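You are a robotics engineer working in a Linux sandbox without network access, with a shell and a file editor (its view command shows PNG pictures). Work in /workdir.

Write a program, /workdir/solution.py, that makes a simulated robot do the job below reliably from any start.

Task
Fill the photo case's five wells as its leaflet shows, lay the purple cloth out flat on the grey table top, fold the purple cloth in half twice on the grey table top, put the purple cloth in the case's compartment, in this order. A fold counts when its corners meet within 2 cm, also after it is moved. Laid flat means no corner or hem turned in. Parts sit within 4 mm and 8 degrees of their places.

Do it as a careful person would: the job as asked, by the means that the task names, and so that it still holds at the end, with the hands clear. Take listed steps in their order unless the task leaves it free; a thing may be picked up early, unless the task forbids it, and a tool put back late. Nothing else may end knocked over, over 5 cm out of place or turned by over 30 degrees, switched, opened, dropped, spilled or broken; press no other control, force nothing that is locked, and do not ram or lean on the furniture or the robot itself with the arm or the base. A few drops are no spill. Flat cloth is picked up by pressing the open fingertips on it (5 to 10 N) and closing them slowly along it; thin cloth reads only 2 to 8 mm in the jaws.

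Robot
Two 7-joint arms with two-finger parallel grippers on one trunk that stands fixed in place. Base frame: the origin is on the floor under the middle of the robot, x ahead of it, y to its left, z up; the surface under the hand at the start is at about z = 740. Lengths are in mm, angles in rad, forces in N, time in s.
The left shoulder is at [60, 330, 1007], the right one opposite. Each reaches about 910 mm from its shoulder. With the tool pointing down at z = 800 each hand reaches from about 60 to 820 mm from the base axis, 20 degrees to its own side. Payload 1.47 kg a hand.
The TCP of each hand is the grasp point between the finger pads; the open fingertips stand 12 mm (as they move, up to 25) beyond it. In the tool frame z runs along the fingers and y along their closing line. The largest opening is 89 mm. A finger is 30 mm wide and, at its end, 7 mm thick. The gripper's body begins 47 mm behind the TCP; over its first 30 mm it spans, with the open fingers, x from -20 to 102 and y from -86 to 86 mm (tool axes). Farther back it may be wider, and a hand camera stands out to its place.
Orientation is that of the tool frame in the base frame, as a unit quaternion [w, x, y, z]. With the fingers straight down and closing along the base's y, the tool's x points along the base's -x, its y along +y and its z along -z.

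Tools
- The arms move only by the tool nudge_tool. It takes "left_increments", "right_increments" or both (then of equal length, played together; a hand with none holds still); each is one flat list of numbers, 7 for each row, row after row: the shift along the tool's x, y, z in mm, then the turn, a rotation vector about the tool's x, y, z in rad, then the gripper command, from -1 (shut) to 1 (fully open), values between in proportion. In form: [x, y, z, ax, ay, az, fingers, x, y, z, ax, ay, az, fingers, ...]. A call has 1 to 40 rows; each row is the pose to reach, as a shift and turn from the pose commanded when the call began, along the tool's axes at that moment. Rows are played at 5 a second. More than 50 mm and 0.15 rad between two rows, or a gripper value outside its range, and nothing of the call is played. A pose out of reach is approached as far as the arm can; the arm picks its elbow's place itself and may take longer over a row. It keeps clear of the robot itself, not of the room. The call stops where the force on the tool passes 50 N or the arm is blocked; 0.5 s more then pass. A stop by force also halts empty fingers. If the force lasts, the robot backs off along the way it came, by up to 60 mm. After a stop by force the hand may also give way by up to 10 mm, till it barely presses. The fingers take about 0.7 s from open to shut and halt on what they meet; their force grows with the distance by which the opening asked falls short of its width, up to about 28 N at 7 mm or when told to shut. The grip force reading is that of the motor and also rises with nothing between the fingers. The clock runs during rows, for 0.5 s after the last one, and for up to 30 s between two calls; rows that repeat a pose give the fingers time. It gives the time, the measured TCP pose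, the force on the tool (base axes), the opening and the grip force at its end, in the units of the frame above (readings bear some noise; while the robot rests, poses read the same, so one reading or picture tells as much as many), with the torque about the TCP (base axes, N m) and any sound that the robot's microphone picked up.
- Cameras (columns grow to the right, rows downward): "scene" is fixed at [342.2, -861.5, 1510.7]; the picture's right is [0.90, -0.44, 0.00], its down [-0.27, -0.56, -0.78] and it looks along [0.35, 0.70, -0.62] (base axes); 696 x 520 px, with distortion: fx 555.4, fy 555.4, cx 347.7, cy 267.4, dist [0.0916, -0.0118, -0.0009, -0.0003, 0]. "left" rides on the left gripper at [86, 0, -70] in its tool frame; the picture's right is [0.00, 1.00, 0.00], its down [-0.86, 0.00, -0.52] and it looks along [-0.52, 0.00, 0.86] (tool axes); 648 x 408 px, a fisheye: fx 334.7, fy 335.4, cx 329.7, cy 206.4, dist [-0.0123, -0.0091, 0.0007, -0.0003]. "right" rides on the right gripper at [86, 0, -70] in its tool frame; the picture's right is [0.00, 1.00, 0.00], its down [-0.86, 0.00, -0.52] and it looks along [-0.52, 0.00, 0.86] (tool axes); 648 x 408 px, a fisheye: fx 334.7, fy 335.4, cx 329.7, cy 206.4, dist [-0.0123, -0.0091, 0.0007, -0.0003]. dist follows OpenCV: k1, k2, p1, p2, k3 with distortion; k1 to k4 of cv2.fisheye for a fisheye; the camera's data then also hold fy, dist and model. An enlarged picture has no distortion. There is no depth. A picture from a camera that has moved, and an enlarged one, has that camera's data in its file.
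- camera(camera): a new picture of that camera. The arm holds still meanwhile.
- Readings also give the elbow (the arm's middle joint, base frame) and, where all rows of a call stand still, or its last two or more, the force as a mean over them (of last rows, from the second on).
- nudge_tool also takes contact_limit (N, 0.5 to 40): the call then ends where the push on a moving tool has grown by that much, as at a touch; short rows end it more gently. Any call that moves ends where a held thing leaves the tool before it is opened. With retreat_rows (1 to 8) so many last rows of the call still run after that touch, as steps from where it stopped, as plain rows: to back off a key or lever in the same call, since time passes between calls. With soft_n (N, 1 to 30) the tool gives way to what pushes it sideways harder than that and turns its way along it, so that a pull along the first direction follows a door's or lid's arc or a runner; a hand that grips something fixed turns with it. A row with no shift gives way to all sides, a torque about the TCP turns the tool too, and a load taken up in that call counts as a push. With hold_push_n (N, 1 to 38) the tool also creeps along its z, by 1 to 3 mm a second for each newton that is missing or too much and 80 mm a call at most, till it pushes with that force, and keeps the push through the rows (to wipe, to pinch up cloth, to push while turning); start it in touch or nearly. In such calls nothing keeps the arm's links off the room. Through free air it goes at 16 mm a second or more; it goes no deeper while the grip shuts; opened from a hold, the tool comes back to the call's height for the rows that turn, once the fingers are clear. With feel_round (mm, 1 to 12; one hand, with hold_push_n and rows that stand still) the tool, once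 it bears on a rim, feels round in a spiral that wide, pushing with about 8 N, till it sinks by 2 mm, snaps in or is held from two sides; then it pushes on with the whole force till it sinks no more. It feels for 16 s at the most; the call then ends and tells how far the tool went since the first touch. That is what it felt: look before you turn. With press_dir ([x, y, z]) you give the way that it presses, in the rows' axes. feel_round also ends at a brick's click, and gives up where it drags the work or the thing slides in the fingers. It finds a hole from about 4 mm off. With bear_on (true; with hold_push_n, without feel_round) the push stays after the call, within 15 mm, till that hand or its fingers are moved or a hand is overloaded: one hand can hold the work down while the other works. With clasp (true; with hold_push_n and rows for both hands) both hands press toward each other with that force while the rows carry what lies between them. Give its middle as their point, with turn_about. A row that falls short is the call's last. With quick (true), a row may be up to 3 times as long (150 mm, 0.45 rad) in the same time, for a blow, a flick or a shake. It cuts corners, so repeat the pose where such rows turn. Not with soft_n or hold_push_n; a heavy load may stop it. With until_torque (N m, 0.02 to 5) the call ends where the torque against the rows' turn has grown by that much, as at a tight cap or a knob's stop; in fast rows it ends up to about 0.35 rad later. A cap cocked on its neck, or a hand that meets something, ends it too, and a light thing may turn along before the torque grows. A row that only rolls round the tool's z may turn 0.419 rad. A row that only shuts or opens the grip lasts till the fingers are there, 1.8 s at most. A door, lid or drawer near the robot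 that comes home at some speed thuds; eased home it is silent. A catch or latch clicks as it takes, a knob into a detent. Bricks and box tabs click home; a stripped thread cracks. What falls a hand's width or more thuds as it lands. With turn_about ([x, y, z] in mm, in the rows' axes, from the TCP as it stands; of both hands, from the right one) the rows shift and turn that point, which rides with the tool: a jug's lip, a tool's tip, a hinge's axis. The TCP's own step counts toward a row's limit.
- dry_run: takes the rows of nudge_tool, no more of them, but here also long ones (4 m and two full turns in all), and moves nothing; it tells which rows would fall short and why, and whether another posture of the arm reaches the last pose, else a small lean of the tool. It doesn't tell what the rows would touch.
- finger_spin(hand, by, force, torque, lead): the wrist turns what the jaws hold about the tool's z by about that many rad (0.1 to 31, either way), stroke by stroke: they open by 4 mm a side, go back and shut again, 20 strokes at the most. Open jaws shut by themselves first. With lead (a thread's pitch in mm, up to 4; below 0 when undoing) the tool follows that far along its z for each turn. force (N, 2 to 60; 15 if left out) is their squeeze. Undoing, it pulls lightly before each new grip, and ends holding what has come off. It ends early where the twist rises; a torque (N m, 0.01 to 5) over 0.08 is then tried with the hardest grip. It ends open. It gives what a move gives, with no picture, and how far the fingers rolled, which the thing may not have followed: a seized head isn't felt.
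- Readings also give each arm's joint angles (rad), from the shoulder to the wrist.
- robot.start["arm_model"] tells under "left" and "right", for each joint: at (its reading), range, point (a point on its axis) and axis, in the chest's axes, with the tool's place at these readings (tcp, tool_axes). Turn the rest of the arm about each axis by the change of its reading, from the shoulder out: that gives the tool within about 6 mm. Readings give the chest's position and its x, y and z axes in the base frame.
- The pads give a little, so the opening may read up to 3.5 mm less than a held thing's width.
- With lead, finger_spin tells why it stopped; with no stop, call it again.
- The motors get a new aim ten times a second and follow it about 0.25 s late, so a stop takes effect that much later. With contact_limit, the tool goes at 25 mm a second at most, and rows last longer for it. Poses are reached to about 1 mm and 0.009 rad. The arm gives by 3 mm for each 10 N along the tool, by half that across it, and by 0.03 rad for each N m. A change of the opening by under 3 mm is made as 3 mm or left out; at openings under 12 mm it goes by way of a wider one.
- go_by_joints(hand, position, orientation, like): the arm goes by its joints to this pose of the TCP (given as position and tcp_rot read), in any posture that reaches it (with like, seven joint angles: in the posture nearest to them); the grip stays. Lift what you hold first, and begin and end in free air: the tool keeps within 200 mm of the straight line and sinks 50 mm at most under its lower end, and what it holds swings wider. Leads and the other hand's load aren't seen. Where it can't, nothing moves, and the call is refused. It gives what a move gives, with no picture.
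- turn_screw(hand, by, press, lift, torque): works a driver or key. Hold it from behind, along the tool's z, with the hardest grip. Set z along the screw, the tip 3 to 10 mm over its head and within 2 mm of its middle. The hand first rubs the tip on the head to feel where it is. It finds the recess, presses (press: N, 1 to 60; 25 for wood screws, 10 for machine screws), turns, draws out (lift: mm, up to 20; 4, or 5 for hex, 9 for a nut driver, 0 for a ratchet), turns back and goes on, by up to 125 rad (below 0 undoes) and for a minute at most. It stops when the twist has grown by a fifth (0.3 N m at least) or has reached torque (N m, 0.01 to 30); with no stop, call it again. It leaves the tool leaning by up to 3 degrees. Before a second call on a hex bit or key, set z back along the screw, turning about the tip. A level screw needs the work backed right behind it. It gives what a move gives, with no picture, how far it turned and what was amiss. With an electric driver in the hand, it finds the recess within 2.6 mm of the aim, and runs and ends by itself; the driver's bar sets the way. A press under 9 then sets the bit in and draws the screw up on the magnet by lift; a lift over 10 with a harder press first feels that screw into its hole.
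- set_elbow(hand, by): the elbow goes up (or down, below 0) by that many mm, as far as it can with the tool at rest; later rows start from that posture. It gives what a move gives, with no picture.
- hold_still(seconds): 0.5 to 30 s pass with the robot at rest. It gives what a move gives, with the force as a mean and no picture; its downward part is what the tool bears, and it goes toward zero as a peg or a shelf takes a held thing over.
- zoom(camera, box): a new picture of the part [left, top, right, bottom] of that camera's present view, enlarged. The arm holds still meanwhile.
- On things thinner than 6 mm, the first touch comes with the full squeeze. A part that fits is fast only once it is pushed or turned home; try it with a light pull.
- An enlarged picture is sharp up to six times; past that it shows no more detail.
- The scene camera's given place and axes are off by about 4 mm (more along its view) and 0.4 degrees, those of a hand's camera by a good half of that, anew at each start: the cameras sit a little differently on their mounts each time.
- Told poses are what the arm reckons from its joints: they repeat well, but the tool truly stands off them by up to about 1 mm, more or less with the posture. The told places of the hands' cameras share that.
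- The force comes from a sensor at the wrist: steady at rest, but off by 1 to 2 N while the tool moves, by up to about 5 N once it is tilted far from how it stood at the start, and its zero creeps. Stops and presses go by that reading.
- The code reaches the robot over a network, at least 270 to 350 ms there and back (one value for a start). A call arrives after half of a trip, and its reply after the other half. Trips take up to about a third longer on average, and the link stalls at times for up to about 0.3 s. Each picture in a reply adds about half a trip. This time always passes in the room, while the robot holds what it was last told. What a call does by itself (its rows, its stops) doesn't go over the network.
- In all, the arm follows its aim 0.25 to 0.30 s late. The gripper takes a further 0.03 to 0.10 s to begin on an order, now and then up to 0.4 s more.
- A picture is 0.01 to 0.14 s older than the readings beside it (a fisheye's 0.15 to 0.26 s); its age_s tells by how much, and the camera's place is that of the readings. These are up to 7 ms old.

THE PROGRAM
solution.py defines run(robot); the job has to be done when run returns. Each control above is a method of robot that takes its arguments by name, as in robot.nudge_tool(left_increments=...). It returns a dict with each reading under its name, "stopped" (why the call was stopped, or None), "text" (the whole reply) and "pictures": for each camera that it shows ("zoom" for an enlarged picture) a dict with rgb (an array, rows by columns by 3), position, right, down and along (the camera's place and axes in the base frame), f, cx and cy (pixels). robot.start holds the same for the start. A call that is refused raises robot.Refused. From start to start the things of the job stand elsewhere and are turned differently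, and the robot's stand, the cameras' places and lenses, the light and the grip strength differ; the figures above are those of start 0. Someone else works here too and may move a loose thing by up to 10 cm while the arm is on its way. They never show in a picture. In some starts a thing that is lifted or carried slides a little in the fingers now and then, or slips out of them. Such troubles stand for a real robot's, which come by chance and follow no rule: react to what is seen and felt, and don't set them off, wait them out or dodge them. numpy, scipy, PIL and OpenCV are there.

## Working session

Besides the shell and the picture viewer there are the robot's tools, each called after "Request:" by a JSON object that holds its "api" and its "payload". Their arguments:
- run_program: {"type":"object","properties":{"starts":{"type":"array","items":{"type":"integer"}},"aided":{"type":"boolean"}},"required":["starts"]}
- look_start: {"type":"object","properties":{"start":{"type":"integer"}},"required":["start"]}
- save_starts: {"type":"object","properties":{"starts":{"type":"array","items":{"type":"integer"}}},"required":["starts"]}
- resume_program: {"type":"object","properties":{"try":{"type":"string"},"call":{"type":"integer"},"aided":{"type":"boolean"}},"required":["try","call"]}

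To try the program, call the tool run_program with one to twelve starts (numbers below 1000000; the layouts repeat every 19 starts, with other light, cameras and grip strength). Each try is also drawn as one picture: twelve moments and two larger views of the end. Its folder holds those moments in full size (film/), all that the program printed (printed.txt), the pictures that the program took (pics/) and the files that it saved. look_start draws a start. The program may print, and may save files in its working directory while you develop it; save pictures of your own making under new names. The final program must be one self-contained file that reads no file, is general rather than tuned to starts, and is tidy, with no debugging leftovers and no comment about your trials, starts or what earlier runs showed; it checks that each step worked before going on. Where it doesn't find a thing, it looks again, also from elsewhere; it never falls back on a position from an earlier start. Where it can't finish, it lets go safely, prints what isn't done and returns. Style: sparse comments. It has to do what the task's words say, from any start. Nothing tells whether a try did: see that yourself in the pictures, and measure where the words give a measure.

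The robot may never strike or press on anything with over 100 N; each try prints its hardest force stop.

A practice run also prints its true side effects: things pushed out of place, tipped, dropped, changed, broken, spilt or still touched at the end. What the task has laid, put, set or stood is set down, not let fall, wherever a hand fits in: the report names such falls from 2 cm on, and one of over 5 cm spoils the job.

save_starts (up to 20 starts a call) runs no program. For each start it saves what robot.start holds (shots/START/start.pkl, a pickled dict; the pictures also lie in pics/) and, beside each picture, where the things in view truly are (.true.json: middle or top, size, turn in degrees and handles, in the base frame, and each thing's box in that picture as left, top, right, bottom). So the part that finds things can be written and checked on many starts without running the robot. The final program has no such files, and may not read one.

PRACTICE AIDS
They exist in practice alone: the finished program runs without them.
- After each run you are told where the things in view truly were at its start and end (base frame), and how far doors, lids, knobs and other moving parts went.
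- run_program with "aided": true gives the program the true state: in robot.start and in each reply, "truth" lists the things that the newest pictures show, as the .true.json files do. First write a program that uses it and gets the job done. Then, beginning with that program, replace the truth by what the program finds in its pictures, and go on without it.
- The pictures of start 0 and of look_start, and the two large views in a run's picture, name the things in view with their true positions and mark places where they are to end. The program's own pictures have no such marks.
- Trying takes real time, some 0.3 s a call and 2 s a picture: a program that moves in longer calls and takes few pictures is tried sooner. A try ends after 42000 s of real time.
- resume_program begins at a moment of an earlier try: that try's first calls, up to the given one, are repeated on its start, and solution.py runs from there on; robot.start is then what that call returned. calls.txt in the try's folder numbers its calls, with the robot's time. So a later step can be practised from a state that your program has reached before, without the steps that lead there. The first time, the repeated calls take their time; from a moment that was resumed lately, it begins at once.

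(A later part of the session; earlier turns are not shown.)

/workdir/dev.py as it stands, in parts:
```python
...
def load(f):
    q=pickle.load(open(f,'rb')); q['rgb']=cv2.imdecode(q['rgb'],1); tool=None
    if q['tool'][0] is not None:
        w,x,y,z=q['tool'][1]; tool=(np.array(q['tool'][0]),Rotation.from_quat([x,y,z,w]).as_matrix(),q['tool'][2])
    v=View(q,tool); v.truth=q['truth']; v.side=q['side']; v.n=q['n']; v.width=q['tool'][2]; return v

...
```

```bash
cd /workdir && cat dev.py story.py ed.py v/curls.py && cat src/room.py
```

```text
"""helpers for experiments"""
import sys,time,pickle,os,json
for _f in open('/workdir/src/ORDER').read().split(): exec(compile(open(f'/workdir/src/{_f}.py').read(),_f+'.py','exec'))
class Spy:
    """logs calls; keeps the truth if there is one"""
    def __init__(s,api):
        Spy.me=s; s._a=api; s.start=dict(api.start); s.Refused=api.Refused; s.n=0; s.truth={}; s.pics=[]; s.state=s.start
        s.no=int(os.getcwd().split('start')[-1]); s0=f'/workdir/v/start{s.no}.pkl'
        if s.start.get('t')==0: pickle.dump(s.start,open(s0,'wb'))
        else:
            s0=pickle.load(open(s0,'rb')); s.start['arm_model']=s0['arm_model']; s.start['pictures']=s0['pictures']
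        s.log=open('log.txt','w',buffering=1); s._t(s.start); s.t0=time.time()
        if 'left_position' not in s.start: s.start.update({k:v for k,v in s.hold_still(seconds=0.5).items() if k!='pictures'})
    def _t(s,r):
        for t in r.get('truth') or []: s.truth[t['name']]=t
    def say(s,*a): print(*a,file=s.log)
    def __getattr__(s,name):
        def call(**kw):
            if time.time()-s.t0>getattr(Spy,'cap',9e9): Spy.cap=9e9; raise GiveUp('CAP')
            t=time.time(); r=getattr(s._a,name)(**kw); s.n+=1; s._t(r)
            opts={k:(len(v)//7 if k.endswith('increments') else np.round(v).tolist() if k=='box' else v) for k,v in kw.items()}
            line=f"[{s.n}] {name} {opts} real={time.time()-t:.1f}/{time.time()-s.t0:.0f}".replace('_increments','').replace("'",'').replace('nudge_tool ','')
            if 'left_position' in r:
                s.state=r
                line+=f" t={r['t']}"
                for h in ('left','right'):
                    if h+'_increments' in kw or kw.get('hand')==h: line+=f" {h[0].upper()}{r[h+'_position']} F{r[h+'_ft_force']} w{r[h+'_width']} q{np.round(r[h+'_joint angles'],1).tolist()}".replace(', ',',')
                extra=[l for l in r['text'].split('\n') if not l.startswith(('left_','right_','t:','chest','left joints','right joints'))]
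                if extra: line+=' !! '+str(extra)[:170]
            elif name=='dry_run': line+=r['text']
            for c,p in r.get('pictures',{}).items():
                side=kw.get('camera'); q=dict(p); q['rgb']=cv2.imencode('.png',p['rgb'])[1]
                q.update(n=s.n,side=side,truth=dict(s.truth),tool=[s.state.get(f'{side}_{k}') for k in ('position','tcp_rot','width')])
                os.makedirs('pk',exist_ok=True); pickle.dump(q,open(f'pk/{s.n:03d}.pkl','wb'))
            s.say(line)
            return r
        return call
    def cloth(s):
        t=s.truth.get('purple cloth')
        if t: s.say('   true',np.int32(t['own_corners']).tolist(),t['lies_open'],t['top_z'],'d',[round(norm(np.subtract(t['own_corners'][i],t['own_corners'][j]))) for i,j in ((0,1),(1,2),(2,3),(3,0),(0,2),(1,3))]); return np.array(t['own_corners'])
def cam_pose(cam_at,yaw,pitch):
    R=tool_axes(yaw,pitch); return np.array(cam_at,float)-R@CAMERA_IN_TOOL,R
def load(f):
    q=pickle.load(open(f,'rb')); q['rgb']=cv2.imdecode(q['rgb'],1); tool=None
    if q['tool'][0] is not None:
        w,x,y,z=q['tool'][1]; tool=(np.array(q['tool'][0]),Rotation.from_quat([x,y,z,w]).as_matrix(),q['tool'][2])
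    v=View(q,tool); v.truth=q['truth']; v.side=q['side']; v.n=q['n']; v.width=q['tool'][2]; return v

def say(*a): print(*[np.round(x,1).tolist() if isinstance(x,(np.ndarray,float)) else x for x in a],file=Spy.me.log if hasattr(Spy,'me') else sys.stdout)
class TrueRoom:
    def __init__(s,x):
        sys.path.insert(0,'/workdir'); T={}
        for c in ['scene','left','right']:
            for t in json.load(open(f'/workdir/shots/{x.no%19}/pics/000_{c}.true.json'))['things']: T[t['name']]=t
        s.table=Box(T['grey table top']['top'],0,787,910); c=T['orange photo case']; s.case=Box(c['centre'],c['yaw']+90,336,216,766); s.cloth=np.array(T['purple cloth']['centre'][:2])
import glob
def views(d): return [load(f) for f in sorted(glob.glob(d+'/pk/*.pkl'))]
"""one line per survey: story.py GLOB"""
import re,glob,sys,numpy as np
for d in sorted(glob.glob('runs/'+sys.argv[1])):
    print('==',d); act=''; n=t=0; T=open(d+'/log.txt').read().split('\n'); out=[]
    for i,l in enumerate(T):
        m=re.match(r'\[(\d+)\].*real=[\d.]+/(\d+)',l)
        if m: n,t=int(m[1]),int(m[2])//60
        if 'left the tool' in l or 'leaves the tool' in l: act+='!slip'
        if l.startswith('  neat'): act+=l.split()[1][0]+l.split()[2]+'°'
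        if l.startswith('  span'): act+='(%d)'%float(l.split()[1])
        if l.startswith('  iron'): act+='i' if 'True' in l else 'x'
        if l.startswith('  diagonals'): act+='d'
        if l.startswith('  BITE'): act+=' '.join(l.split()[1:4])
        if l.startswith('  PIC'): act+='<'+' '.join(l.split()[1:])+'>'
        if l.startswith('  snag'): act+='!snag'
        if 'REARRANGE' in l: act+='!RE'
        if l.startswith('PHASE'): act+={'PHASE fold the cloth':'F1','PHASE fold the cloth again':'F2','PHASE again':'AGAIN','PHASE smooth':'F1s'}.get(l,'STOW' if 'put' in l else '')
        if l.startswith(('  pinched','  lifted','  scooped')) and act.startswith(('F2','STOW')) or l.startswith('  w ') and act.startswith('F2'): act+=l.split(None,1)[1].replace(' ','')
        if l.startswith(('SUCCESS','STOPPED')): out.append(l)
        if l.startswith('survey'):
            sh=float(l.split(']')[1].split()[0]); c=T[i+1]; C=np.array(eval(c[8:c.index(']]')+2])); D=eval(c[c.index(' d ')+3:])
            s=f'{n}/{t}m {act} {sh:.0f}'
            if sh>85: s+=' z'+','.join(str(z-741) for z in C[:,2])+f' {D[4]},{D[5]}'
            elif act.startswith('F1'): s+=f' pairs{sorted(D)[:2]}'
            elif act.startswith(('F2','STOW')): s+=f' max{max(D)}'
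            out.append(s); act=''
    print(' | '.join(out))
def sub(f,a,b,n=1):
    f=f if '/' in f else f'/workdir/src/{f}.py'
    s=open(f).read(); assert a in s,(f,a); open(f,'w').write(s.replace(a,b) if n==0 else s.replace(a,b,n))
def cut(f,a,b,new):
    """replace from a up to (not including) b; b None = end"""
    f=f if '/' in f else f'/workdir/src/{f}.py'
    s=open(f).read(); i=s.index(a); j=len(s) if b is None else s.index(b,i+1); open(f,'w').write(s[:i]+new+s[j:])
exec(open('dev.py').read())
import re
for d in sorted(sum((glob.glob('runs/'+g) for g in sys.argv[1].split(',')),[])):
    L=open(d+'/log.txt').read().split('\n'); out=[]; act=''; spots=[]; C0=None
    for i,l in enumerate(L):
        if l.startswith('PHASE fold the cloth'): break
        if l.startswith('  way') and not act: spots=[np.array(eval(s)) for s in re.findall(r"\('[lr]', ?(\[.*?\])",l)]; act='w'
        if l.startswith('  pinched') and C0 is not None and spots:
            W=eval(l[10:]); act=' '.join('c%d@%d'%(np.linalg.norm(C0[:,:2]-s,axis=1).argmin(),np.linalg.norm(C0[:,:2]-s,axis=1).min())+'w%.0f'%w for s,w in zip(spots,W))
        if l.startswith('  span'): act+='(%d)'%float(l.split()[1])
        if l.startswith('survey') and L[i+1].startswith('   true'):
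            sh=float(l.split(']')[1].split()[0]); c=L[i+1]; C0=np.array(eval(c[8:c.index(']]')+2]))
            e=C0[2]-C0[0]; g=C0[3]-C0[1]; face='+-'[int(e[0]*g[1]-e[1]*g[0]<0)]
            if act or not out: out.append(f"{act} ->{sh:.0f}"+(face+' z'+','.join(str(z-741) for z in C0[:,2]) if sh>55 else ''))
            act=''; spots=[]
    print(d[5:],' | '.join(out[1:8]),'END',C0[:,2]-741 if C0 is not None else '')


# ---------------------------------------------------------------- what stands where

WELL_PLAY = 1.0


class Room:
    def __init__(self, robot):
        self.robot = robot
        self.table = self.case = self.board = self.leaflet = self.heap = None
        self.cloth = self.overview = None
        self.wells, self.parts = {}, {}
        self.sightings, self.false_leads = [], []

    def survey(self):
        robot, left, right = self.robot, self.robot.left, self.robot.right
        for x, y in ((480, -230), (420, -160), (550, -300)):
            robot.follow({left: [(*left.vantage(at([x, y + 490], TABLE_Z), 590, 90, -18), MAX_OPENING)],
                          right: [(*right.vantage(at([x, y], TABLE_Z), 590, 270, -26, 26), MAX_OPENING)]})
            views = [robot.look(left), robot.look(right)]
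            for hand, view in zip((left, right), views):
                hand.cast = view.cast = colour_cast(view)
            self.table = find_table(*views)
            if self.take_in(views) and self.heap:
                return
        raise GiveUp("the case or the cloth was not found")

    def take_in(self, views):
        case, heap = find_case(views[-1], self.table), find_heap(views, self.table)
        if heap is not None:
            self.cloth, self.heap = heap.mean(0), Prism(heap, TABLE_Z + 55)
        if case is not None:
            self.case, self.board, self.overview = case, find_board(views[-1], self.table), views[-1]
            known = [thing for thing in (self.case, self.board, self.heap) if thing]
            self.leaflet = find_leaflet(views[-1], self.table, known) or self.leaflet
            say("  room", self.table.centre, case.centre, case.yaw, self.cloth)
        return case is not None

    def look_for_case(self):
        robot, hand = self.robot, self.robot.right
        for yaw in (270, 180, 90):
            target = at(np.minimum(self.case.centre, [550, -180]), TABLE_Z)
            robot.travel(hand, *hand.vantage(target, 560, yaw, -24, 24))
            if self.take_in([robot.look(hand)]):
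                return
        raise GiveUp("the case was not found")

    def check_case(self, view):
        """Look for the case anew unless the picture shows it where it was."""
        case = find_case(view, self.table)
        if case is None or np.abs(case.corners() - self.case.corners()).max() > 15:
            self.robot.rearrange({})
            self.look_for_case()

    def compartment(self):
        return Box(self.case.point(COMPARTMENT_AT), self.case.yaw, *COMPARTMENT_SIZE)

    def foam(self):
        return Box(self.case.point(FOAM_AT), self.case.yaw, *FOAM_SIZE)

    def well_view(self, yaw, distance=290, along=0):
        hand, target = self.robot.right, at(self.case.point(np.add(FOAM_AT, [0, along])), CASE_TOP)
        yaw += bearing(target - hand.shoulder)
        self.robot.travel(hand, *hand.vantage(target, distance, yaw, -12 if distance > 250 else 0, 20))
        return self.robot.zoom(hand, target, 0.42 * distance)

    def measure_wells(self, first_yaw):
        """Find the wells, give each its part by width, and learn how the right camera sits."""
        kinds = sorted(KINDS, key=lambda kind: -kind.radius)
        views = [self.well_view(first_yaw)]
        wells = find_wells(views[0], self.foam())
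        if wells is None or np.abs(wells[:, 2] - [kind.radius + WELL_PLAY for kind in kinds]).max() > 2:
            return False
        wells[:, 2] = [kind.radius + WELL_PLAY for kind in kinds]
        views += [self.well_view(*pose) for pose in ((-70, 180, -50), (-160,), (-250,), (-250, 180, 50))]
        mount, places, seen = calibrate(views, wells)
        say("  calibrated", mount, seen * 100)
        if seen > 0.8:
            self.robot.right.mount = mount
            self.overview.remount(mount)
            self.case = find_case(self.overview, self.table) or self.case
            self.wells = dict(zip(kinds, self.case.local(places)))
        return seen > 0.8

    def well(self, kind):
        return self.case.point(self.wells[kind])

    def ground(self, xy):
        if self.case.gap(xy) < 0:
            return CASE_FLOOR if self.compartment().gap(xy) < 0 else CASE_TOP
        return BOARD_TOP if self.board and self.board.gap(xy) < 0 else TABLE_Z

    def look_for_parts(self, kinds, attempt):
        """Note roughly where those parts are; each attempt looks from another place."""
        robot, hand = self.robot, self.robot.right
        corner = self.table.centre - self.table.half
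        shift, yaw = (((240, 220), 270), ((240, 260), 180), ((200, 180), 90), ((300, 420), 270))[attempt % 4]
        robot.travel(hand, *hand.vantage(at(corner + shift, TABLE_Z), 480, yaw, -15, 20), MAX_OPENING)
        robot.untangle(hand)
        view = robot.look(hand)
        self.parts = {kind: part for kind, part in self.parts.items() if kind not in kinds}

        def allowed(grid):
            free = (self.table.gap(grid) < (15 if attempt < 2 else 90)) & (grid[..., 0] < corner[0] + 450)
            free &= np.linalg.norm(grid - hand.shoulder[:2], axis=-1) < 730
            if self.leaflet:
                free &= self.leaflet.gap(grid) > 20
            return free & (self.case.gap(grid) > 0) if attempt == 0 else free

        self.sightings = [part for part in spot_parts(view, kinds, allowed, self.ground) if part.score > 0.12]
        self.parts.update({kind: leads[0] for kind in kinds if (leads := self.leads(kind))})
        for kind in kinds: say("  spotted", kind.name, [(p.centre[:2].round().tolist(), round(p.score * 100)) for p in self.leads(kind)])  # dev

    def leads(self, kind):
        """The sightings of that kind, the most promising first."""
        def promise(part):
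            def here(others):
                return [other for other in others if norm((other.centre - part.centre)[:2]) < 24]

            rival = any(other.score > part.score for other in here(self.sightings))
            refuted = sum(other.kind is kind for other in here(self.false_leads))
            return part.score - 0.15 * rival - 0.25 * refuted - 0.3 * (self.foam().gap(part.centre) < 10)

        return sorted((part for part in self.sightings if part.kind is kind), key=promise, reverse=True)

    def furniture(self):
        return [thing for thing in (self.case, self.board, self.leaflet) if thing]

    def obstacles(self):
        case = self.case
        walls = [Box(case.point(middle), case.yaw, *size, CASE_TOP) for middle, size in CASE_BLOCKS]
        neighbour = Box(self.table.centre - [0, TABLE_SIZE[1] + 10], 0, *TABLE_SIZE, TABLE_Z + 70)
        stand = [Box(hand.shoulder, 0, 150, 150, hand.shoulder[2] + 80) for hand in self.robot.hands]
        return walls + self.furniture()[1:] + stand + [neighbour, Box([0, 0], 0, 380, 940, TABLE_Z + 20)]

    def clearance(self, hand, position, rot, opening, skip=None):
        """How far the gripper and the wrist stay from what stands on the table, and from its top but for the fingertips."""
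        things = self.obstacles() + [part for kind, part in self.parts.items() if kind is not skip]
        local = gripper_points(round(opening))
        points = np.vstack([position + local @ rot.T, hand.shoulder + Posture(hand, position, rot).wrist])
        height = points[:, 2] - TABLE_Z + np.r_[np.where(local[:, 2] > -20, 12, 0), 0]
        gaps = np.min([height] + [thing.distance(points) for thing in things], axis=0)
        return float(min(gaps[:-1].min(), gaps[-1] - 75))
```

```bash
cd /workdir && for d in runs/06[0-2]*; do echo == $d; grep -h -E "^(variant|V |\{|hang|laid|scooped|tidied|pinched)" $d/log.txt | cut -c1-220; done; cat exp.py | head -40
```

```text
== runs/060_start132
pinched [3.3, 3.9]
hang at [530.0, 120.0, 763.0] fwd [15.0, 12.0, -4.0, -23.0] lat [4.0, -1.0, -0.0, -3.0] z [4.0, -4.0, -5.0, 5.0] max 39 top 936.0 3.3 3.9
laid at [580.0, 199.0, 748.0] fwd [35.0, -11.0, -15.0, -9.0] lat [-2.0, -2.0, 2.0, 2.0] z [-7.0, -7.0, -2.0, 16.0] max 50 top 764.0 32.1 31.5
scooped at [580.0, 200.0, 748.0] fwd [35.0, -12.0, -15.0, -9.0] lat [-2.0, -2.0, 1.0, 2.0] z [-7.0, -7.0, -2.0, 15.0] max 50 top 763.0 88.8 3.3
tidied at [598.0, 145.0, 746.0] fwd [11.0, -4.0, -7.0, 1.0] lat [-1.0, 0.0, 1.0, -0.0] z [-4.0, -4.0, -2.0, 10.0] max 18 top 757.0 88.8 31.5
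== runs/061_start132
pinched [3.3, 2.7]
hang at [525.0, 123.0, 752.0] fwd [28.0, 13.0, -11.0, -30.0] lat [4.0, 2.0, 1.0, -7.0] z [6.0, -4.0, -6.0, 4.0] max 59 top 926.0 3.3 2.7
laid at [570.0, 212.0, 745.0] fwd [12.0, -5.0, -9.0, 2.0] lat [5.0, -6.0, 0.0, 1.0] z [-4.0, -4.0, -3.0, 11.0] max 21 top 758.0 32.1 32.1
scooped at [570.0, 210.0, 745.0] fwd [11.0, -6.0, -8.0, 3.0] lat [5.0, -6.0, 0.0, 1.0] z [-4.0, -4.0, -3.0, 11.0] max 21 top 757.0 88.8 3.6
tidied at [590.0, 149.0, 745.0] fwd [10.0, -6.0, -7.0, 3.0] lat [5.0, -5.0, 0.0, -0.0] z [-4.0, -4.0, -3.0, 11.0] max 19 top 756.0 88.8 32.4
== runs/062_start132
pinched [4.5, 3.9]
hang at [542.0, 120.0, 761.0] fwd [12.0, 6.0, -5.0, -13.0] lat [7.0, -2.0, -3.0, -1.0] z [6.0, -4.0, -7.0, 4.0] max 27 top 925.0 3.9 3.9
laid at [604.0, 168.0, 746.0] fwd [10.0, -4.0, -8.0, 2.0] lat [6.0, -3.0, -1.0, -2.0] z [-4.0, -4.0, -2.0, 10.0] max 20 top 760.0 32.4 32.1
scooped at [604.0, 168.0, 746.0] fwd [10.0, -4.0, -8.0, 2.0] lat [6.0, -3.0, -1.0, -2.0] z [-4.0, -4.0, -2.0, 10.0] max 20 top 759.0 88.8 3.3
tidied at [618.0, 102.0, 746.0] fwd [11.0, -4.0, -8.0, 2.0] lat [6.0, -3.0, -1.0, -3.0] z [-5.0, -5.0, -2.0, 11.0] max 20 top 759.0 88.8 32.4
exec(open('/workdir/dev.py').read())
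def variant():
    L=open('/workdir/v/queue').read().split('\n'); open('/workdir/v/queue','w').write('\n'.join(L[1:])); say('VARIANT',L[0]); return eval(L[0])
def tcp(xy,h,rot,w=0): return at(xy,740+h+14*abs(rot[2,0]))-tip_length(w)*rot[:,2]
def pinch2(b,T,w,F=8,step=7):
    b.follow({h:[(tcp(p,70,R,w),R,w)] for h,(p,R) in T.items()},settle=0)
    b.follow({h:[(tcp(p,z,R,w),R,w) for z in (30,10,4,1,-1)] for h,(p,R) in T.items()},speed=150)
    b.play({h:[(h.pos,h.rot,o) for o in list(np.linspace(w,16,5))+[0,0]] for h in T},hold_push_n=F)
def closeup(b,h): return b.zoom(h,h.pos+25*h.rot[:,2],55)
def overview(b,c,r=230):
    L,R=b.left,b.right; y=bearing(L.rot[:,1])-90; y=np.clip(round((y%360)/90)*90,90,270)
    p,Q=cam_pose(at(c-30*heading(y),1150),y,-15)
    b.follow({L:[(p,Q,89)],R:[([400,-230,950],tool_axes(bearing(R.rot[:,1])-90),None)]}); b.zoom(L,at(c,740),r); return b.api.cloth()

def draglay(b,hands,ends,rots,d,hang,extra,h1=4,speed=150,pics=()):
    """ends: xy of tips when laid"""
    prof=[(hang+extra,hang+20),(hang+extra-50,hang-25),(hang-30,hang-35),(0,h1)]
    P={h:[(tcp(ends[h]-d*s,z,rots[h]),rots[h],None) for s,z in prof] for h in hands}
    b.follow({h:[(h.pos+[0,0,hang+20],None,None),P[h][0]] for h in hands},speed=speed,settle=3); b.api.cloth()
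    for h in pics: b.look(h)
    b.follow({h:P[h][1:] for h in hands},speed=speed,settle=0); b.api.cloth()
```

```bash
cd /workdir && python3 story.py '055*' | cut -c1-1100
```

```text
== runs/055_start123
7/0m  23 | 23/5m s0°(210) 64 | 40/7m s90°(202) 93 z0,3,0,2 387,397 | 55/8m ii 89 z0,2,-2,-32 402,386 | 69/10m s0° 102 z0,0,0,0 482,472 | 72/10m  102 z0,0,0,0 482,472 | 88/12m dF1 52 | 138/18m F29 13.2 2.8<102 2.8 18 False>14 14.0 2.8<113 2.8 17 False>9 14.0 11.6<124 11.6 35 False> 48 max339 | 158/22m AGAINd90°(313) 48 | 176/25m d0°(195) 80 | 191/29m s0°(271) 80 | 206/32m s0°(285) 78 | 224/35m s0°(302) 80 | 242/39m s0°(289) 80 | 259/42m s0°(238) 91 z1,0,0,0 442,414 | 275/45m s0° 103 z0,0,0,4 483,478 | 291/47m dF1 52 | 315/52m F214 14.8 2.4<305 2.4 3 True>[2.4,3.6] 26 max33 | 333/54m STOW[2.8] 26 max17 | SUCCESS | 355/58m AGAIN 29 | 371/62m s0°(147) 41 | 387/66m s0°(218) 47 | 404/69m s0°(203) 48 | 420/71m d0°(243) 83 | STOPPED CAP
== runs/055_start124
6/0m  19 | 23/4m s0°(309) 29 | 41/7m s0°(366) 61 | 59/9m s0°(295) 75 | 76/12m s0°(226) 74 | 91/14m s0°(294) 94 z3,0,15,5 461,461 | 106/16m s0°(290) 99 z0,4,8,5 481,468 | 120/18m s0° 101 z0,9,9,0 482,476 | 123/18m  101 z0,9,9,0 482,476 | 138/20m dF1 51 | 163/25m F29 15.5 13.2<153 13.2 17 True>[12.5,2.8] 30 max116 | 180/28m AGAIN 35 | 195/31m s0°(320) 83 | 212/34m s0°(264) 85 z0,3,0,0 381,452 | 228/37m s0°(317) 76 | 245/41m s0°(265) 77 | 260/44m s0°(238) 88 z10,6,4,8 439,398 | 275/47m s0° 101 z3,1,8,12 481,468 | 290/49m dF1 51 | 326/58m F29 14.8 2.5<305 2.5 19 False>14 16.0 5.2<316 5.2 16 True>[5.2,2.0] 29 max96 | 343/61m AGAIN 39 | 358/64m s0°(192) 72 | 374/67m s0°(297) 75 | 390/69m s0°(322) 78 | 407/71m s0°(195) 87 z3,8,0,13 355,457 | STOPPED CAP
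== runs/055_start125
6/0m  25 | 22/4m s0°(253) 74 | 37/6m s0°(112) 44 | 53/9m d0°(253) 40 | 69/11m s0°(329) 39 | 82/13m d0°!slip 37 | 92/14m !slip 36 | 110/16m s0°(291) 40 | 126/19m s105°(300) 98 z2,0,0,0 491,460 | 129/19m  98 z2,0,0,0 491,460 | 140/19m d 99 z1,0,0,0 476,486 | 155/22m F1 50 pairs[6, 7] | 179/26m F214 15.7 2.3<170 2.3 9 True>[2.0,2.3] 26 max35 | 195/29m AGAIN 30 | 212/34m s0°(269) 44 | 227/38m s0°(279) 47 | 247/42m d0°(299) 47 | 265/46m s0°(329) 50 | 282/49m s0°(299) 75 | 299/52m s0°(337) 80 | 314/56m s0°(278) 78 | 330/59m s0°(303) 80 | 345/62m s0°(187) 98 z6,1,14,22 474,441 | 353/63m i 101 z7,4,14,23 474,460 | 367/65m dF1 51 | STOPPED CAP
== runs/055_start127
6/0m  22 | 23/4m s0°(233) 63 | 40/6m s105°(220) 81 | 56/8m s0°(302) 102 z0,0,0,0 486,477 | 60/8m  102 z0,0,0,0 486,477 | 71/9m d 101 z0,0,0,0 476,487 | 86/11m F1 51 pairs[2, 3] | 111/14m F29 14.3 2.9<101 2.9 9 True>[2.9,3.5] 26 max50 | 129/15m STOW[3.3] 26 max43 | SUCCESS | 149/18m AGAIN 27 | 166/22m s0°(189) 36 | 183/27m s0°(276) 56 | 199/30m s105°(305) 98 z4,15,0,12 468,469 | 215/32m dF1 51 | 266/42m F214 12.3 2.0<230 2.0 45 False>9 12.8 2.0<241 2.0 44 False>9 13.2 2.0<252 2.0 55 False> 45 max342 | 286/45m AGAINd0°(309) 50 | 302/48m s105°(163) 91 z0,13,2,3 470,377 | 320/49m iii 93 z-1,13,1,0 474,374 | 334/52m s0° 100 z0,14,13,12 476,466 | 351/54m dF1 51 | 403/64m F29 14.3 12.3<367 12.3 33 False>14 14.7 8.8<378 8.8 28 False>14 14.1 11.2<389 11.2 38 False> 47 max339 | 420/67m AGAINd0°(319) 89 z0,-1,1,7 438,427 | 437/69m s0°(314) 88 z0,0,10,8 441,416 | 454/71m s0°(304) 87 z0,-1,10,8 435,413 | STOPPED CAP
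== runs/055_start129
6/0m  26 | 23/5m s0°(196) 68 | 39/7m s0°!slip(283) 24 | 57/10m d0°(271) 30 | 76/13m s0°(309) 44 | 94/16m d0°(200) 55 | 112/17m  32 | 130/21m s0°(251) 75 | 149/24m s165°(304) 96 z8,0,0,0 481,464 | 162/25m ii 96 z7,0,0,-18 478,457 | 177/28m s0° 101 z7,0,0,1 481,479 | 181/28m  101 z7,0,0,1 481,479 | 197/30m dF1 51 | 247/40m F214 15.6 11.6<212 11.6 29 False>14 16.8 11.6<223 11.6 29 False>14 15.2 3.2<234 3.2 30 False> 47 max307 | 265/44m AGAINd0°(324) 50 | 281/48m d0°(288) 46 | 298/52m s0°(200) 56 | 314/55m s165°(246) 78 | 329/58m s0°(214) 81 | 345/61m s165°(305) 92 z0,9,9,7 480,405 | 359/64m s0° 101 z1,22,4,20 486,446 | 368/64m i 102 z1,21,4,8 487,459 | 382/66m dF1 51 | 401/68m F2 47 max327 | 418/71m AGAINd0°(294) 46 | STOPPED CAP
== runs/055_start130
6/0m  20 | 23/4m s0°(133) 42 | 38/6m s0°(272) 91 z0,16,0,0 426,422 | 51/7m ii 91 z0,16,0,0 426,424 | 66/9m s0° 99 z0,20,0,0 465,457 | 81/10m ii 101 z0,21,0,0 481,458 | 96/12m s0° 101 z0,20,0,0 482,460 | 105/12m i 101 z0,14,0,0 482,470 | 108/12m  101 z0,14,0,0 482,470 | 123/14m dF1 51 | 160/20m F214 14.5 2.8<139 2.5 20 False>9 12.8 4.0<150 4.0 4 True>[4.0,4.0] 25 max20 | 178/22m STOW[3.2] 26 max24 | SUCCESS | 200/26m AGAIN 40 | 217/30m s0°(294) 44 | 234/34m s0°(274) 50 | 251/37m s0°(308) 53 | 268/40m d0°(323) 60 | 285/44m s0°(299) 62 | 298/45m d0° 61 | 313/48m s0°(260) 74 | 329/51m s0°(231) 83 | 345/54m s0° 99 z1,5,0,0 477,475 | 361/56m s0°(295) 101 z9,16,0,0 479,476 | 377/59m dF1 51 | 402/64m F214 14.0 4.8<392 4.8 8 True>[4.5,2.8] 26 max26 | 422/66m STOW[3.2] 26 max18 | SUCCESS | 442/69m AGAIN 27 | 459/71m s0°(87) 42 | STOPPED CAP
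== runs/055_start132
6/0m  23 | 22/4m s0°(246) 60 | 37/7m s0°(258) 70 | 54/8m s90°(305) 100 z0,0,0,12 487,472 | 57/9m  100 z0,0,0,12 487,472 | 71/9m d 100 z0,0,0,11 478,485 | 86/11m F1 50 pairs[2, 12] | 109/14m F214 14.1 2.7<100 2.7 4 True>[2.7,2.1] 25 max19 | 129/16m STOW[3.6] 26 max19 | SUCCESS | 149/18m AGAIN 32 | 166/22m s0°(195) 48 | 182/26m s90°(252) 82 | 197/29m s0°(271) 100 z2,0,0,14 484,443 | 205/29m i 100 z2,0,0,14 484,429 | 220/32m s0°(309) 101 z3,0,0,14 482,442 | 228/32m i 101 z3,0,0,14 482,447 | 244/34m s0°(290) 101 z3,0,0,13 483,448 | 261/37m dF1 50 | 279/39m F2 45 max348 | 298/43m AGAINd0°(302) 39 | 312/45m d0° 39 | 329/48m s0°(313) 39 | 344/52m d0°!slip 39 | 361/55m  35 | 377/59m s90°!slip 37 | 394/63m d0°(338) 44 | 410/66m s0°(252) 68 | 425/68m s0°!slip(282) 75 | 440/70m s90°(301) 90 z17,3,29,2 443,408 | 455/71m s0°(296) 96 z14,10,0,0 475,452 | STOPPED CAP
== runs/055_start133
6/0m  25 | 19/2m s0°!slip 26 | 34/6m d0°(250) 63 | 50/8m s105°(287) 40 | 66/11m d0°(252) 49 | 84/14m s0°(355) 41 | 102/16m d0°(303) 39 | 117/18m  33 | 135/22m s0°(365) 54 | 155/26m s0°(264) 50 | 172/29m d90°(226) 70 | 189/33m s0°(279) 93 z33,14,0,17 442,438 | 205/35m s0°(315) 97 z6,13,0,0 475,446 | 219/36m ii 97 z6,16,0,0 476,457 | 236/39m s0°(310) 101 z5,17,6,2 479,473 | 239/39m  101 z5,17,6,2 479,473 | 253/41m dF1 51 | 303/53m F29 14.7 2.1<268 2.1 24 False>!slip9 15.6 14.4<279 2.1 29 False>9 16.5 2.7<290 2.7 25 False> 48 max322 | 351/64m F214 14.7 2.7<316 2.7 27 False>9 14.4 2.7<327 2.7 27 False>9 15.9 2.7<338 2.7 22 False> 48 max326 | STOPPED CAP
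== runs/055_start134
7/0m  22 | 23/5m s0°(174) 48 | 39/7m s90°(197) 81 | 56/9m s0°(285) 92 z0,6,-28,0 472,458 | 70/10m ii 86 z0,6,-70,-11 431,472 | 85/12m s0°(290) 96 z0,4,-2,0 483,463 | 100/14m s0°(307) 100 z0,25,0,0 488,455 | 103/14m  100 z0,25,0,0 488,455 | 115/14m d 99 z0,12,0,0 477,478 | 130/16m F1 50 pairs[4, 16] | 181/26m F214 15.6 1.9<145 1.9 40 False>14 13.2 1.9<156 1.9 30 False>9 14.8 1.9<167 1.9 30 False> 44 max314 | 198/29m AGAINd0°(313) 54 | 214/32m s0°(327) 89 z0,0,0,3 446,428 | 230/35m s0°(328) 88 z1,16,0,3 433,433 | 247/37m s0° 88 z6,15,0,2 433,430 | 262/39m s0° 88 z5,14,0,2 435,432 | 280/42m O0°(305) 91 z5,14,4,8 447,414 | 289/43m i 92 z5,11,4,9 448,420 | 305/46m s0°(278) 89 z4,5,3,6 429,416 | 320/48m s0° 101 z7,11,16,13 474,455 | 329/49m i 101 z7,11,16,10 474,465 | 340/50m d 101 z8,9,16,10 465,477 | 356/52m F1 50 pairs[14, 25] | 405/61m F29 12.4 1.9<373 1.9 12 False>14 12.4 1.9<384 1.9 13 False>9 13.9 2.9<395 2.9 16 True>[2.9,1.6] 26 max92 | 425/64m AGAIN 22 | 443/68m s0°(175) 21 | 459/71m d0°(175) 23 | STOPPED CAP
== runs/055_start136
14/0m  21 | 28/2m s0°!slip 22 | 43/6m d0°(206) 73 | 58/8m s0°(302) 77 | 74/10m s0°(195) 79 | 90/12m s0°(300) 102 z13,9,1,2 479,481 | 105/14m s0° 102 z12,3,2,4 482,482 | 109/14m  102 z12,3,2,4 482,482 | 124/16m dF1 51 | 149/20m F214 15.0 3.1<139 3.1 7 True>[3.1,2.8] 26 max36 | 167/23m STOW[2.1] 26 max16 | SUCCESS | 187/26m AGAIN 34 | 202/31m s0°(302) 44 | 219/35m s0°(294) 41 | 235/39m d180°(148) 44 | 251/44m s0°(305) 26 | 266/49m d0°(100) 32 | 283/53m  24 | 295/55m s0°!slip 22 | 310/60m d0°(105) 25 | 329/64m s0°(108) 20 | 348/69m d0°(105) 21 | STOPPED CAP
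== runs/055_start137
6/0m  22 | 23/5m s0°(239) 62 | 38/7m s0°(236) 66 | 54/10m d0°(299) 86 z0,10,0,0 433,437 | 71/12m s0°(314) 87 z0,6,0,0 424,431 | 87/13m s0°(320) 88 z0,7,0,0 425,436 | 102/15m s0° 88 z0,7,0,0 423,436 | 117/17m O0° 91 z1,17,0,1 449,454 | 126/17m i 102 z5,0,0,1 484,483 | 130/17m  101 z5,0,0,1 484,483 | 148/20m dF1 50 | 167/23m F2 49 max346 | 191/28m F2!slip14 15.8 14.8<181 3.2 3 True>[3.2,2.9] 25 max23 | 211/29m STOW[3.2] 26 max15 | SUCCESS | 231/33m AGAIN 30 | 248/38m s0°(197) 38 | 266/42m s0°(324) 40 | 286/47m d0°(245) 35 | 302/51m s0°(234) 69 | 317/54m s0°(304) 99 z0,0,0,23 474,460 | 326/54m i 100 z0,0,0,16 474,479 | 343/57m dF1 50 | 361/60m F2 48 max340 | 379/63m F2 48 max340 | 404/67m F29 16.9 6.8<394 3.6 13 True>[3.6,2.9] 25 max26 | 424/69m STOW[3.2] 26 max27 | SUCCESS | 439/70m AGAIN 26 | STOPPED CAP
== runs/055_start138
6/0m  23 | 23/5m s0°(206) 53 | 38/7m s0°(188) 59 | 55/10m s0°(215) 68 | 71/12m s0°(274) 75 | 86/14m s180°(295) 88 z10,17,15,12 440,431 | 101/16m s0°(288) 98 z0,2,0,0 482,478 | 117/19m s0°(293) 94 z0,0,0,0 475,457 | 126/19m i 96 z0,0,0,0 474,466 | 142/22m s0°(303) 95 z0,0,1,0 478,435 | 158/26m s0°(292) 91 z0,0,2,1 477,414 | 168/26m i 96 z5,0,6,1 479,437 | 183/29m O0° 88 z3,13,39,2 422,425 | 200/32m s0°(312) 84 | 216/36m s0°(318) 81 | 233/39m s0°(269) 81 | 249/42m s0° 99 z10,7,-1,0 483,467 | 253/42m  99 z10,7,-1,0 483,467 | 264/43m d 97 z11,8,0,1 466,484 | 278/45m F1 50 pairs[5, 16] | 297/48m F2 48 max344 | 331/57m F214 15.2 4.4<310 3.2 18 False>9 16.3 3.2<321 3.2 6 True>[3.2,3.2] 25 max44 | 351/59m STOW[3.2] 26 max12 | SUCCESS | 371/63m AGAIN 35 | 387/65m s0°(215) 60 | 403/68m s0°(325) 60 | 419/71m d0°(320) 49 | STOPPED CAP
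```

```bash
cd /workdir && python3 v/curls.py '054*,055*' | cut -c1-520
```

```text
054_start104 c1@14w4 c0@20w2(234) ->66- z0,0,0,0 | c3@44w11 c2@23w4(239) ->88- z0,0,0,-1 | c1@31w7 c0@25w7 ->100- z0,0,0,9 END [0 0 0 9]
054_start106 c1@13w4 c0@20w3(189) ->60- z0,0,0,1 | c3@22w6 c2@73w2(168) ->88- z0,0,0,-1 | c1@33w11 c0@28w2 ->90+ z2,1,2,18 | c2@34w2 c3@28w2 ->87- z0,0,10,1 | c0@31w8 c3@24w2(249) ->90+ z0,14,-6,0 | c1@30w3 c2@42w2(255) ->98- z0,14,11,0 END [0 1 5 0]
054_start107 c1@6w13 c0@21w11(274) ->76- z0,0,0,0 | c3@13w2 c2@29w2(260) ->99- z0,0,0,0 | c1@23w2 c0@20w11 ->100- z11,0,0,0 | c2@29w3 c1@25w5 ->101- z5,0,0,0 | c2@28w6 c1@28w0 ->98- z3,0,0,0 END [3 0 0 0]
054_start108 c1@14w3 c0@21w3(215) ->61- z0,0,0,0 | c3@28w4 c2@28w3(198) ->87- z0,0,0,0 | c1@21w2 c0@27w6(281) ->89+ z4,1,0,5 | c2@24w8 c3@27w2 ->88+ z3,15,8,1 | c0@30w2 c1@21w2(298) ->94+ z16,11,4,5 | c2@24w2 c3@34w7 ->90+ z15,9,7,10 | c0@28w2 c1@25w2 ->96+ z16,18,3,11 END [14 13  2 24]
054_start109 c1@18w4 c0@21w3(284) ->70- z0,0,0,0 | c3@21w2 c2@36w2(289) ->93- z0,13,-3,0 | c2@31w2 c1@28w2 ->99+ z10,13,11,10 END [ 5 11  9 10]
054_start110 c1@24w8 c0@24w2(163) ->55- z0,1,0,0 | c0@69w13 c3@15w3(199) ->74- z3,0,0,0 | c3@19w3 c2@26w6(274) ->100- z0,0,0,0 | c1@17w2 c0@23w3(280) ->91+ z3,1,6,15 | c2@18w4 c3@21w2 ->101+ z8,15,0,21 END [ 8 15  0 21]
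054_start111 c1@25w30 c0@24w32 ->22 | c1@25w4 c0@22w2(236) ->58- z0,0,0,0 | c3@24w6 c2@28w6(217) ->83- z1,-1,5,0 | c3@24w6 c2@25w2(293) ->98- z0,-1,0,0 | c3@23w4 c2@30w7 ->93+ z1,0,2,1 END [1 0 2 9]
054_start112 c1@27w5 c0@23w2(222) ->67- z0,0,0,0 | c0@25w2 c3@4w2(258) ->92- z3,0,0,0 | c2@24w2 c1@20w2 ->103+ z6,10,10,27 END [ 3  8  7 21]
054_start114 c1@6w8 c0@20w2(125) ->41 | c0@18w13 c3@23w2(279) ->100- z12,0,0,0 | c2@29w6 c1@27w6(276) ->101- z9,0,0,0 | c0@19w2 c3@25w2 ->102+ z3,22,8,22 END [ 0  7  8 17]
054_start116 c1@22w3 c0@21w3(174) ->57- z0,0,0,0 | c0@61w3 c3@20w2(182) ->68- z-52,0,0,0 | c3@17w2 c2@29w2(312) ->101- z0,0,0,0 END [0 0 0 0]
054_start119 c1@21w9 c0@26w6(213) ->52 | c3@20w5 c2@41w5(235) ->92- z0,2,0,0 | c1@22w3 c0@23w2 ->100+ z12,0,0,12 END [ 5  0  0 11]
054_start121 c1@12w4 c0@23w2(221) ->62- z2,0,0,0 | c0@22w2 c3@22w2(251) ->83- z7,0,0,0 | c3@17w2 c2@34w7(277) ->97- z0,0,0,0 | c1@26w4 c0@25w2(277) ->90+ z1,2,-9,3 | c3@23w2 c0@21w7(270) ->90+ z1,7,2,0 | c1@22w3 c2@29w6(266) ->91- z8,12,23,6 | c0@23w8 c3@24w6 ->90- z0,6,6,5 END [11 14 11  0]
055_start123 c1@11w5 c0@18w2(210) ->64- z0,2,0,0 | c3@14w6 c2@35w7(202) ->93- z0,3,0,2 | c0@28w4 c3@35w8 ->102- z0,0,0,0 END [0 0 0 0]
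055_start124 c2@32w13 c1@40w2(309) ->29 | c2@19w11 c0@97w3(366) ->61- z0,5,7,0 | c3@22w2 c0@27w4(295) ->75+ z0,5,0,0 | c2@24w2 c3@18w4(226) ->74+ z5,5,15,0 | c1@25w2 c2@26w3(294) ->94+ z3,0,15,5 | c0@25w5 c1@31w6(290) ->99+ z0,4,8,5 | c3@29w2 c0@25w2 ->101+ z0,9,9,0 END [0 9 9 0]
055_start125 c1@15w8 c0@17w10(253) ->74- z1,0,0,0 | c1@136w3 c0@33w3(112) ->44 | c2@64w2 c1@86w12(253) ->40 | c2@63w4 c0@124w7(329) ->39 | c3@46w1 c0@59w2 ->37 | c2@107w4 c0@79w4(291) ->40 | c0@25w13 c3@25w2(300) ->98- z2,0,0,0 END [1 0 0 0]
055_start127 c1@18w12 c0@19w3(233) ->63- z0,0,0,0 | c3@16w2 c2@18w2(220) ->81- z0,0,2,0 | c1@28w7 c0@30w7(302) ->102- z0,0,0,0 END [0 0 0 0]
055_start129 c1@21w3 c0@18w3(196) ->68- z0,0,5,0 | c0@34w2 c3@15w14(283) ->24 | c0@27w2 c1@21w3(271) ->30 | c1@46w3 c0@45w4(309) ->44 | c3@47w2 c0@63w2(200) ->55 | w ->32 | c2@29w2 c1@20w2(251) ->75- z6,7,8,0 END [7 0 0 1]
055_start130 c1@28w4 c0@26w2(133) ->42 | c2@25w13 c1@32w10(272) ->91- z0,16,0,0 | c3@31w7 c2@17w6 ->99- z0,20,0,0 | c3@21w7 c2@21w2 ->101- z0,20,0,0 END [ 0 14  0  0]
055_start132 c1@35w4 c0@25w2(246) ->60- z12,0,0,0 | c0@54w7 c3@25w3(258) ->70- z2,0,0,0 | c3@26w3 c2@32w7(305) ->100- z0,0,0,12 END [ 0  0  0 11]
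055_start133 c1@8w34 c0@20w34 ->26 | c1@33w4 c0@18w2(250) ->63- z0,0,0,0 | c0@21w12 c3@26w2(287) ->40 | c3@29w4 c1@7w3(252) ->49 | c3@25w7 c1@61w2(355) ->41 | c3@58w3 c1@54w5(303) ->39 | w ->33 END [ 5 17  6  2]
055_start134 c1@16w8 c0@23w7(174) ->48 | c3@17w10 c2@40w3(197) ->81- z0,2,0,0 | c0@24w2 c3@28w2(285) ->92- z0,6,-28,0 | c0@26w2 c3@39w2(290) ->96- z0,4,-2,0 | c1@30w7 c0@21w6(307) ->100- z0,25,0,0 END [ 0 12  0  0]
055_start136 c1@20w33 c0@21w32 ->22 | c1@30w5 c0@18w2(206) ->73- z2,31,0,0 | c2@25w2 c3@25w2(302) ->77+ z-5,9,0,0 | c1@25w3 c2@56w2(195) ->79+ z6,14,-68,-70 | c0@24w2 c1@34w9(300) ->102+ z13,9,1,2 | c0@23w2 c1@26w2 ->102+ z12,3,2,4 END [12  3  2  4]
055_start137 c1@27w6 c0@22w3(239) ->62- z2,0,0,0 | c0@51w2 c3@29w2(236) ->66- z2,11,0,2 | c3@49w3 c2@54w2(299) ->86- z0,10,0,0 | c3@28w2 c2@27w12(314) ->87- z0,6,0,0 | c3@13w3 c2@19w12(320) ->88- z0,7,0,0 | c3@15w3 c2@17w12 ->88- z0,7,0,0 | c1@31w2 c0@26w2 ->91+ z1,17,0,1 END [5 0 0 1]
055_start138 c1@22w8 c0@25w3(206) ->53 | c2@48w3 c3@17w3(188) ->59+ z-17,0,14,1 | c1@30w2 c2@26w4(215) ->68+ z0,0,49,-73 | c1@27w2 c0@25w4(274) ->75- z24,0,0,0 | c3@31w2 c2@28w2(295) ->88- z10,17,15,12 | c1@23w2 c0@27w3(288) ->98- z0,2,0,0 | c1@29w2 c0@29w2(293) ->94- z0,0,0,0 END [11  8  0  1]
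```

```bash
cd /workdir && grep -h -A1 "^survey" runs/055_start13[0248]/log.txt | grep true | cut -c1-140 | awk 'NR<=45'; python3 - <<'E'
import pickle,glob
q=pickle.load(open(sorted(glob.glob('runs/062_start132/pk/*.pkl'))[-1],'rb')); print(q['truth']['purple cloth'])
E
```

```text
   true [[429, 295, 741], [469, 169, 742], [283, 91, 741], [383, 119, 768]] 0.21 800.0 d [132, 202, 107, 184, 251, 103]
   true [[605, 262, 741], [609, 67, 751], [403, 61, 741], [341, 178, 741]] 0.41 792.0 d [195, 206, 132, 277, 285, 290]
   true [[330, 405, 741], [618, 379, 757], [613, 86, 741], [336, 66, 741]] 0.89 758.0 d [290, 293, 278, 339, 426, 422]
   true [[362, 430, 741], [652, 403, 757], [639, 107, 741], [366, 91, 741]] 0.89 758.0 d [292, 297, 273, 339, 426, 424]
   true [[299, 74, 741], [295, 395, 761], [620, 410, 741], [640, 96, 741]] 0.98 761.0 d [322, 326, 315, 342, 465, 457]
   true [[281, 89, 741], [275, 414, 762], [604, 445, 741], [621, 115, 741]] 0.99 762.0 d [326, 331, 330, 341, 481, 458]
   true [[302, 77, 741], [307, 404, 761], [639, 421, 741], [642, 90, 741]] 0.99 761.0 d [328, 333, 331, 340, 482, 460]
   true [[302, 77, 741], [300, 412, 755], [639, 421, 741], [642, 90, 741]] 0.99 755.0 d [335, 339, 331, 340, 482, 470]
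   true [[302, 77, 741], [300, 412, 755], [639, 421, 741], [642, 90, 741]] 0.99 755.0 d [335, 339, 331, 340, 482, 470]
   true [[281, 207, 743], [287, 204, 755], [616, 296, 741], [611, 292, 741]] 0.52 755.0 d [14, 342, 6, 341, 347, 336]
   true [[458, 317, 746], [450, 310, 757], [462, 309, 741], [459, 318, 741]] 0.27 757.0 d [15, 20, 9, 5, 10, 20]
   true [[644, 12, 751], [633, 6, 765], [648, 6, 746], [645, 13, 746]] 0.26 765.0 d [19, 24, 8, 5, 9, 24]
   true [[421, 227, 741], [646, 219, 753], [511, 249, 741], [384, 81, 741]] 0.39 786.0 d [225, 139, 211, 151, 93, 296]
   true [[535, 349, 742], [566, 340, 757], [446, 182, 744], [618, 111, 741]] 0.43 783.0 d [36, 199, 186, 252, 189, 235]
   true [[488, 398, 742], [521, 331, 743], [406, 173, 744], [588, 73, 741]] 0.49 776.0 d [75, 195, 208, 340, 239, 267]
   true [[483, 394, 741], [529, 348, 742], [397, 192, 744], [569, 65, 741]] 0.52 764.0 d [65, 204, 214, 340, 220, 286]
   true [[506, 388, 741], [482, 374, 744], [374, 167, 744], [618, 105, 741]] 0.59 775.0 d [28, 233, 252, 304, 257, 301]
   true [[520, 350, 743], [486, 440, 741], [383, 112, 744], [567, 49, 741]] 0.6 768.0 d [96, 344, 195, 305, 275, 399]
   true [[523, 363, 741], [490, 455, 741], [379, 148, 744], [551, 63, 741]] 0.6 768.0 d [98, 326, 192, 301, 259, 397]
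   true [[320, 288, 741], [621, 385, 766], [572, 99, 748], [354, 47, 741]] 0.72 771.0 d [317, 291, 224, 243, 315, 431]
   true [[299, 119, 741], [370, 429, 766], [638, 292, 764], [636, 87, 741]] 0.81 766.0 d [319, 301, 206, 339, 381, 434]
   true [[635, 83, 742], [311, 79, 746], [297, 420, 741], [638, 424, 741]] 0.98 756.0 d [324, 341, 341, 341, 477, 475]
   true [[639, 74, 750], [303, 73, 757], [297, 409, 741], [639, 410, 741]] 1.0 757.0 d [336, 336, 342, 336, 479, 476]
   true [[612, 294, 742], [279, 209, 741], [278, 208, 742], [610, 297, 743]] 0.52 750.0 d [344, 2, 344, 4, 345, 343]
   true [[437, 326, 741], [432, 328, 741], [434, 325, 748], [452, 312, 741]] 0.27 758.0 d [5, 8, 23, 21, 8, 26]
   true [[645, 14, 746], [641, 17, 748], [641, 12, 753], [649, 1, 746]] 0.26 760.0 d [5, 7, 15, 14, 8, 18]
   true [[459, 136, 740], [417, 185, 742], [645, 259, 745], [434, 187, 741]] 0.27 791.0 d [65, 240, 223, 57, 223, 17]
   true [[302, 17, 744], [408, 240, 748], [616, 235, 747], [386, 205, 744]] 0.41 776.0 d [247, 208, 232, 206, 382, 42]
   true [[499, 198, 741], [534, 68, 741], [380, 5, 761], [390, 9, 741]] 0.23 805.0 d [135, 168, 23, 218, 228, 156]
   true [[708, 259, 753], [749, 33, 741], [520, -27, 741], [402, 153, 741]] 0.6 787.0 d [230, 237, 215, 324, 342, 367]
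   true [[687, -73, 743], [469, -31, 741], [381, 238, 741], [721, 259, 741]] 0.71 774.0 d [222, 283, 341, 334, 436, 384]
   true [[699, 38, 741], [363, 33, 741], [346, 373, 741], [684, 379, 753]] 0.99 753.0 d [336, 340, 338, 342, 487, 472]
   true [[699, 38, 741], [363, 33, 741], [346, 373, 741], [684, 379, 753]] 0.99 753.0 d [336, 340, 338, 342, 487, 472]
   true [[700, 43, 741], [360, 30, 741], [352, 371, 741], [691, 384, 752]] 0.98 752.0 d [340, 341, 339, 341, 478, 485]
   true [[602, -40, 741], [601, -42, 741], [511, 290, 741], [510, 291, 753]] 0.52 753.0 d [2, 344, 12, 344, 342, 345]
   true [[565, 215, 741], [553, 227, 741], [562, 229, 742], [563, 222, 756]] 0.26 772.0 d [17, 9, 16, 17, 14, 19]
   true [[677, -95, 746], [669, -91, 746], [676, -91, 748], [676, -98, 762]] 0.27 775.0 d [9, 7, 16, 16, 5, 19]
   true [[573, 168, 741], [490, 242, 741], [532, 142, 762], [589, 66, 742]] 0.31 779.0 d [111, 110, 97, 103, 53, 202]
   true [[469, -19, 741], [569, 241, 741], [556, 156, 755], [700, 72, 740]] 0.47 781.0 d [279, 87, 167, 248, 196, 214]
   true [[310, 338, 719], [629, 342, 748], [643, 75, 741], [348, 56, 729]] 0.83 759.0 d [320, 267, 296, 285, 425, 401]
   true [[373, 289, 743], [697, 264, 741], [718, -50, 741], [382, -47, 755]] 0.98 755.0 d [325, 315, 336, 336, 484, 443]
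   true [[378, 294, 743], [690, 263, 741], [723, -45, 741], [388, -41, 755]] 0.98 755.0 d [314, 310, 335, 335, 484, 429]
   true [[372, 315, 744], [694, 290, 741], [710, -29, 741], [378, -19, 755]] 0.98 755.0 d [323, 319, 332, 334, 482, 442]
   true [[372, 315, 744], [697, 294, 741], [710, -29, 741], [378, -19, 755]] 0.98 755.0 d [326, 323, 332, 334, 482, 447]
   true [[367, 308, 744], [693, 292, 741], [710, -32, 741], [377, -26, 754]] 0.99 754.0 d [326, 324, 333, 334, 483, 448]
{'name': 'purple cloth', 'centre': [553.0, 11.0, 743.0], 'corners': [[452.0, 78.0, 759.0], [482.0, -92.0, 751.0], [651.0, -56.0, 746.0], [615.0, 110.0, 744.0]], 'top_z': 759.0, 'own_corners': [[627.0, 94.0, 741.0], [614.0, 106.0, 741.0], [615.0, 110.0, 744.0], [616.0, 100.0, 757.0]], 'lies_open': 0.27}
```

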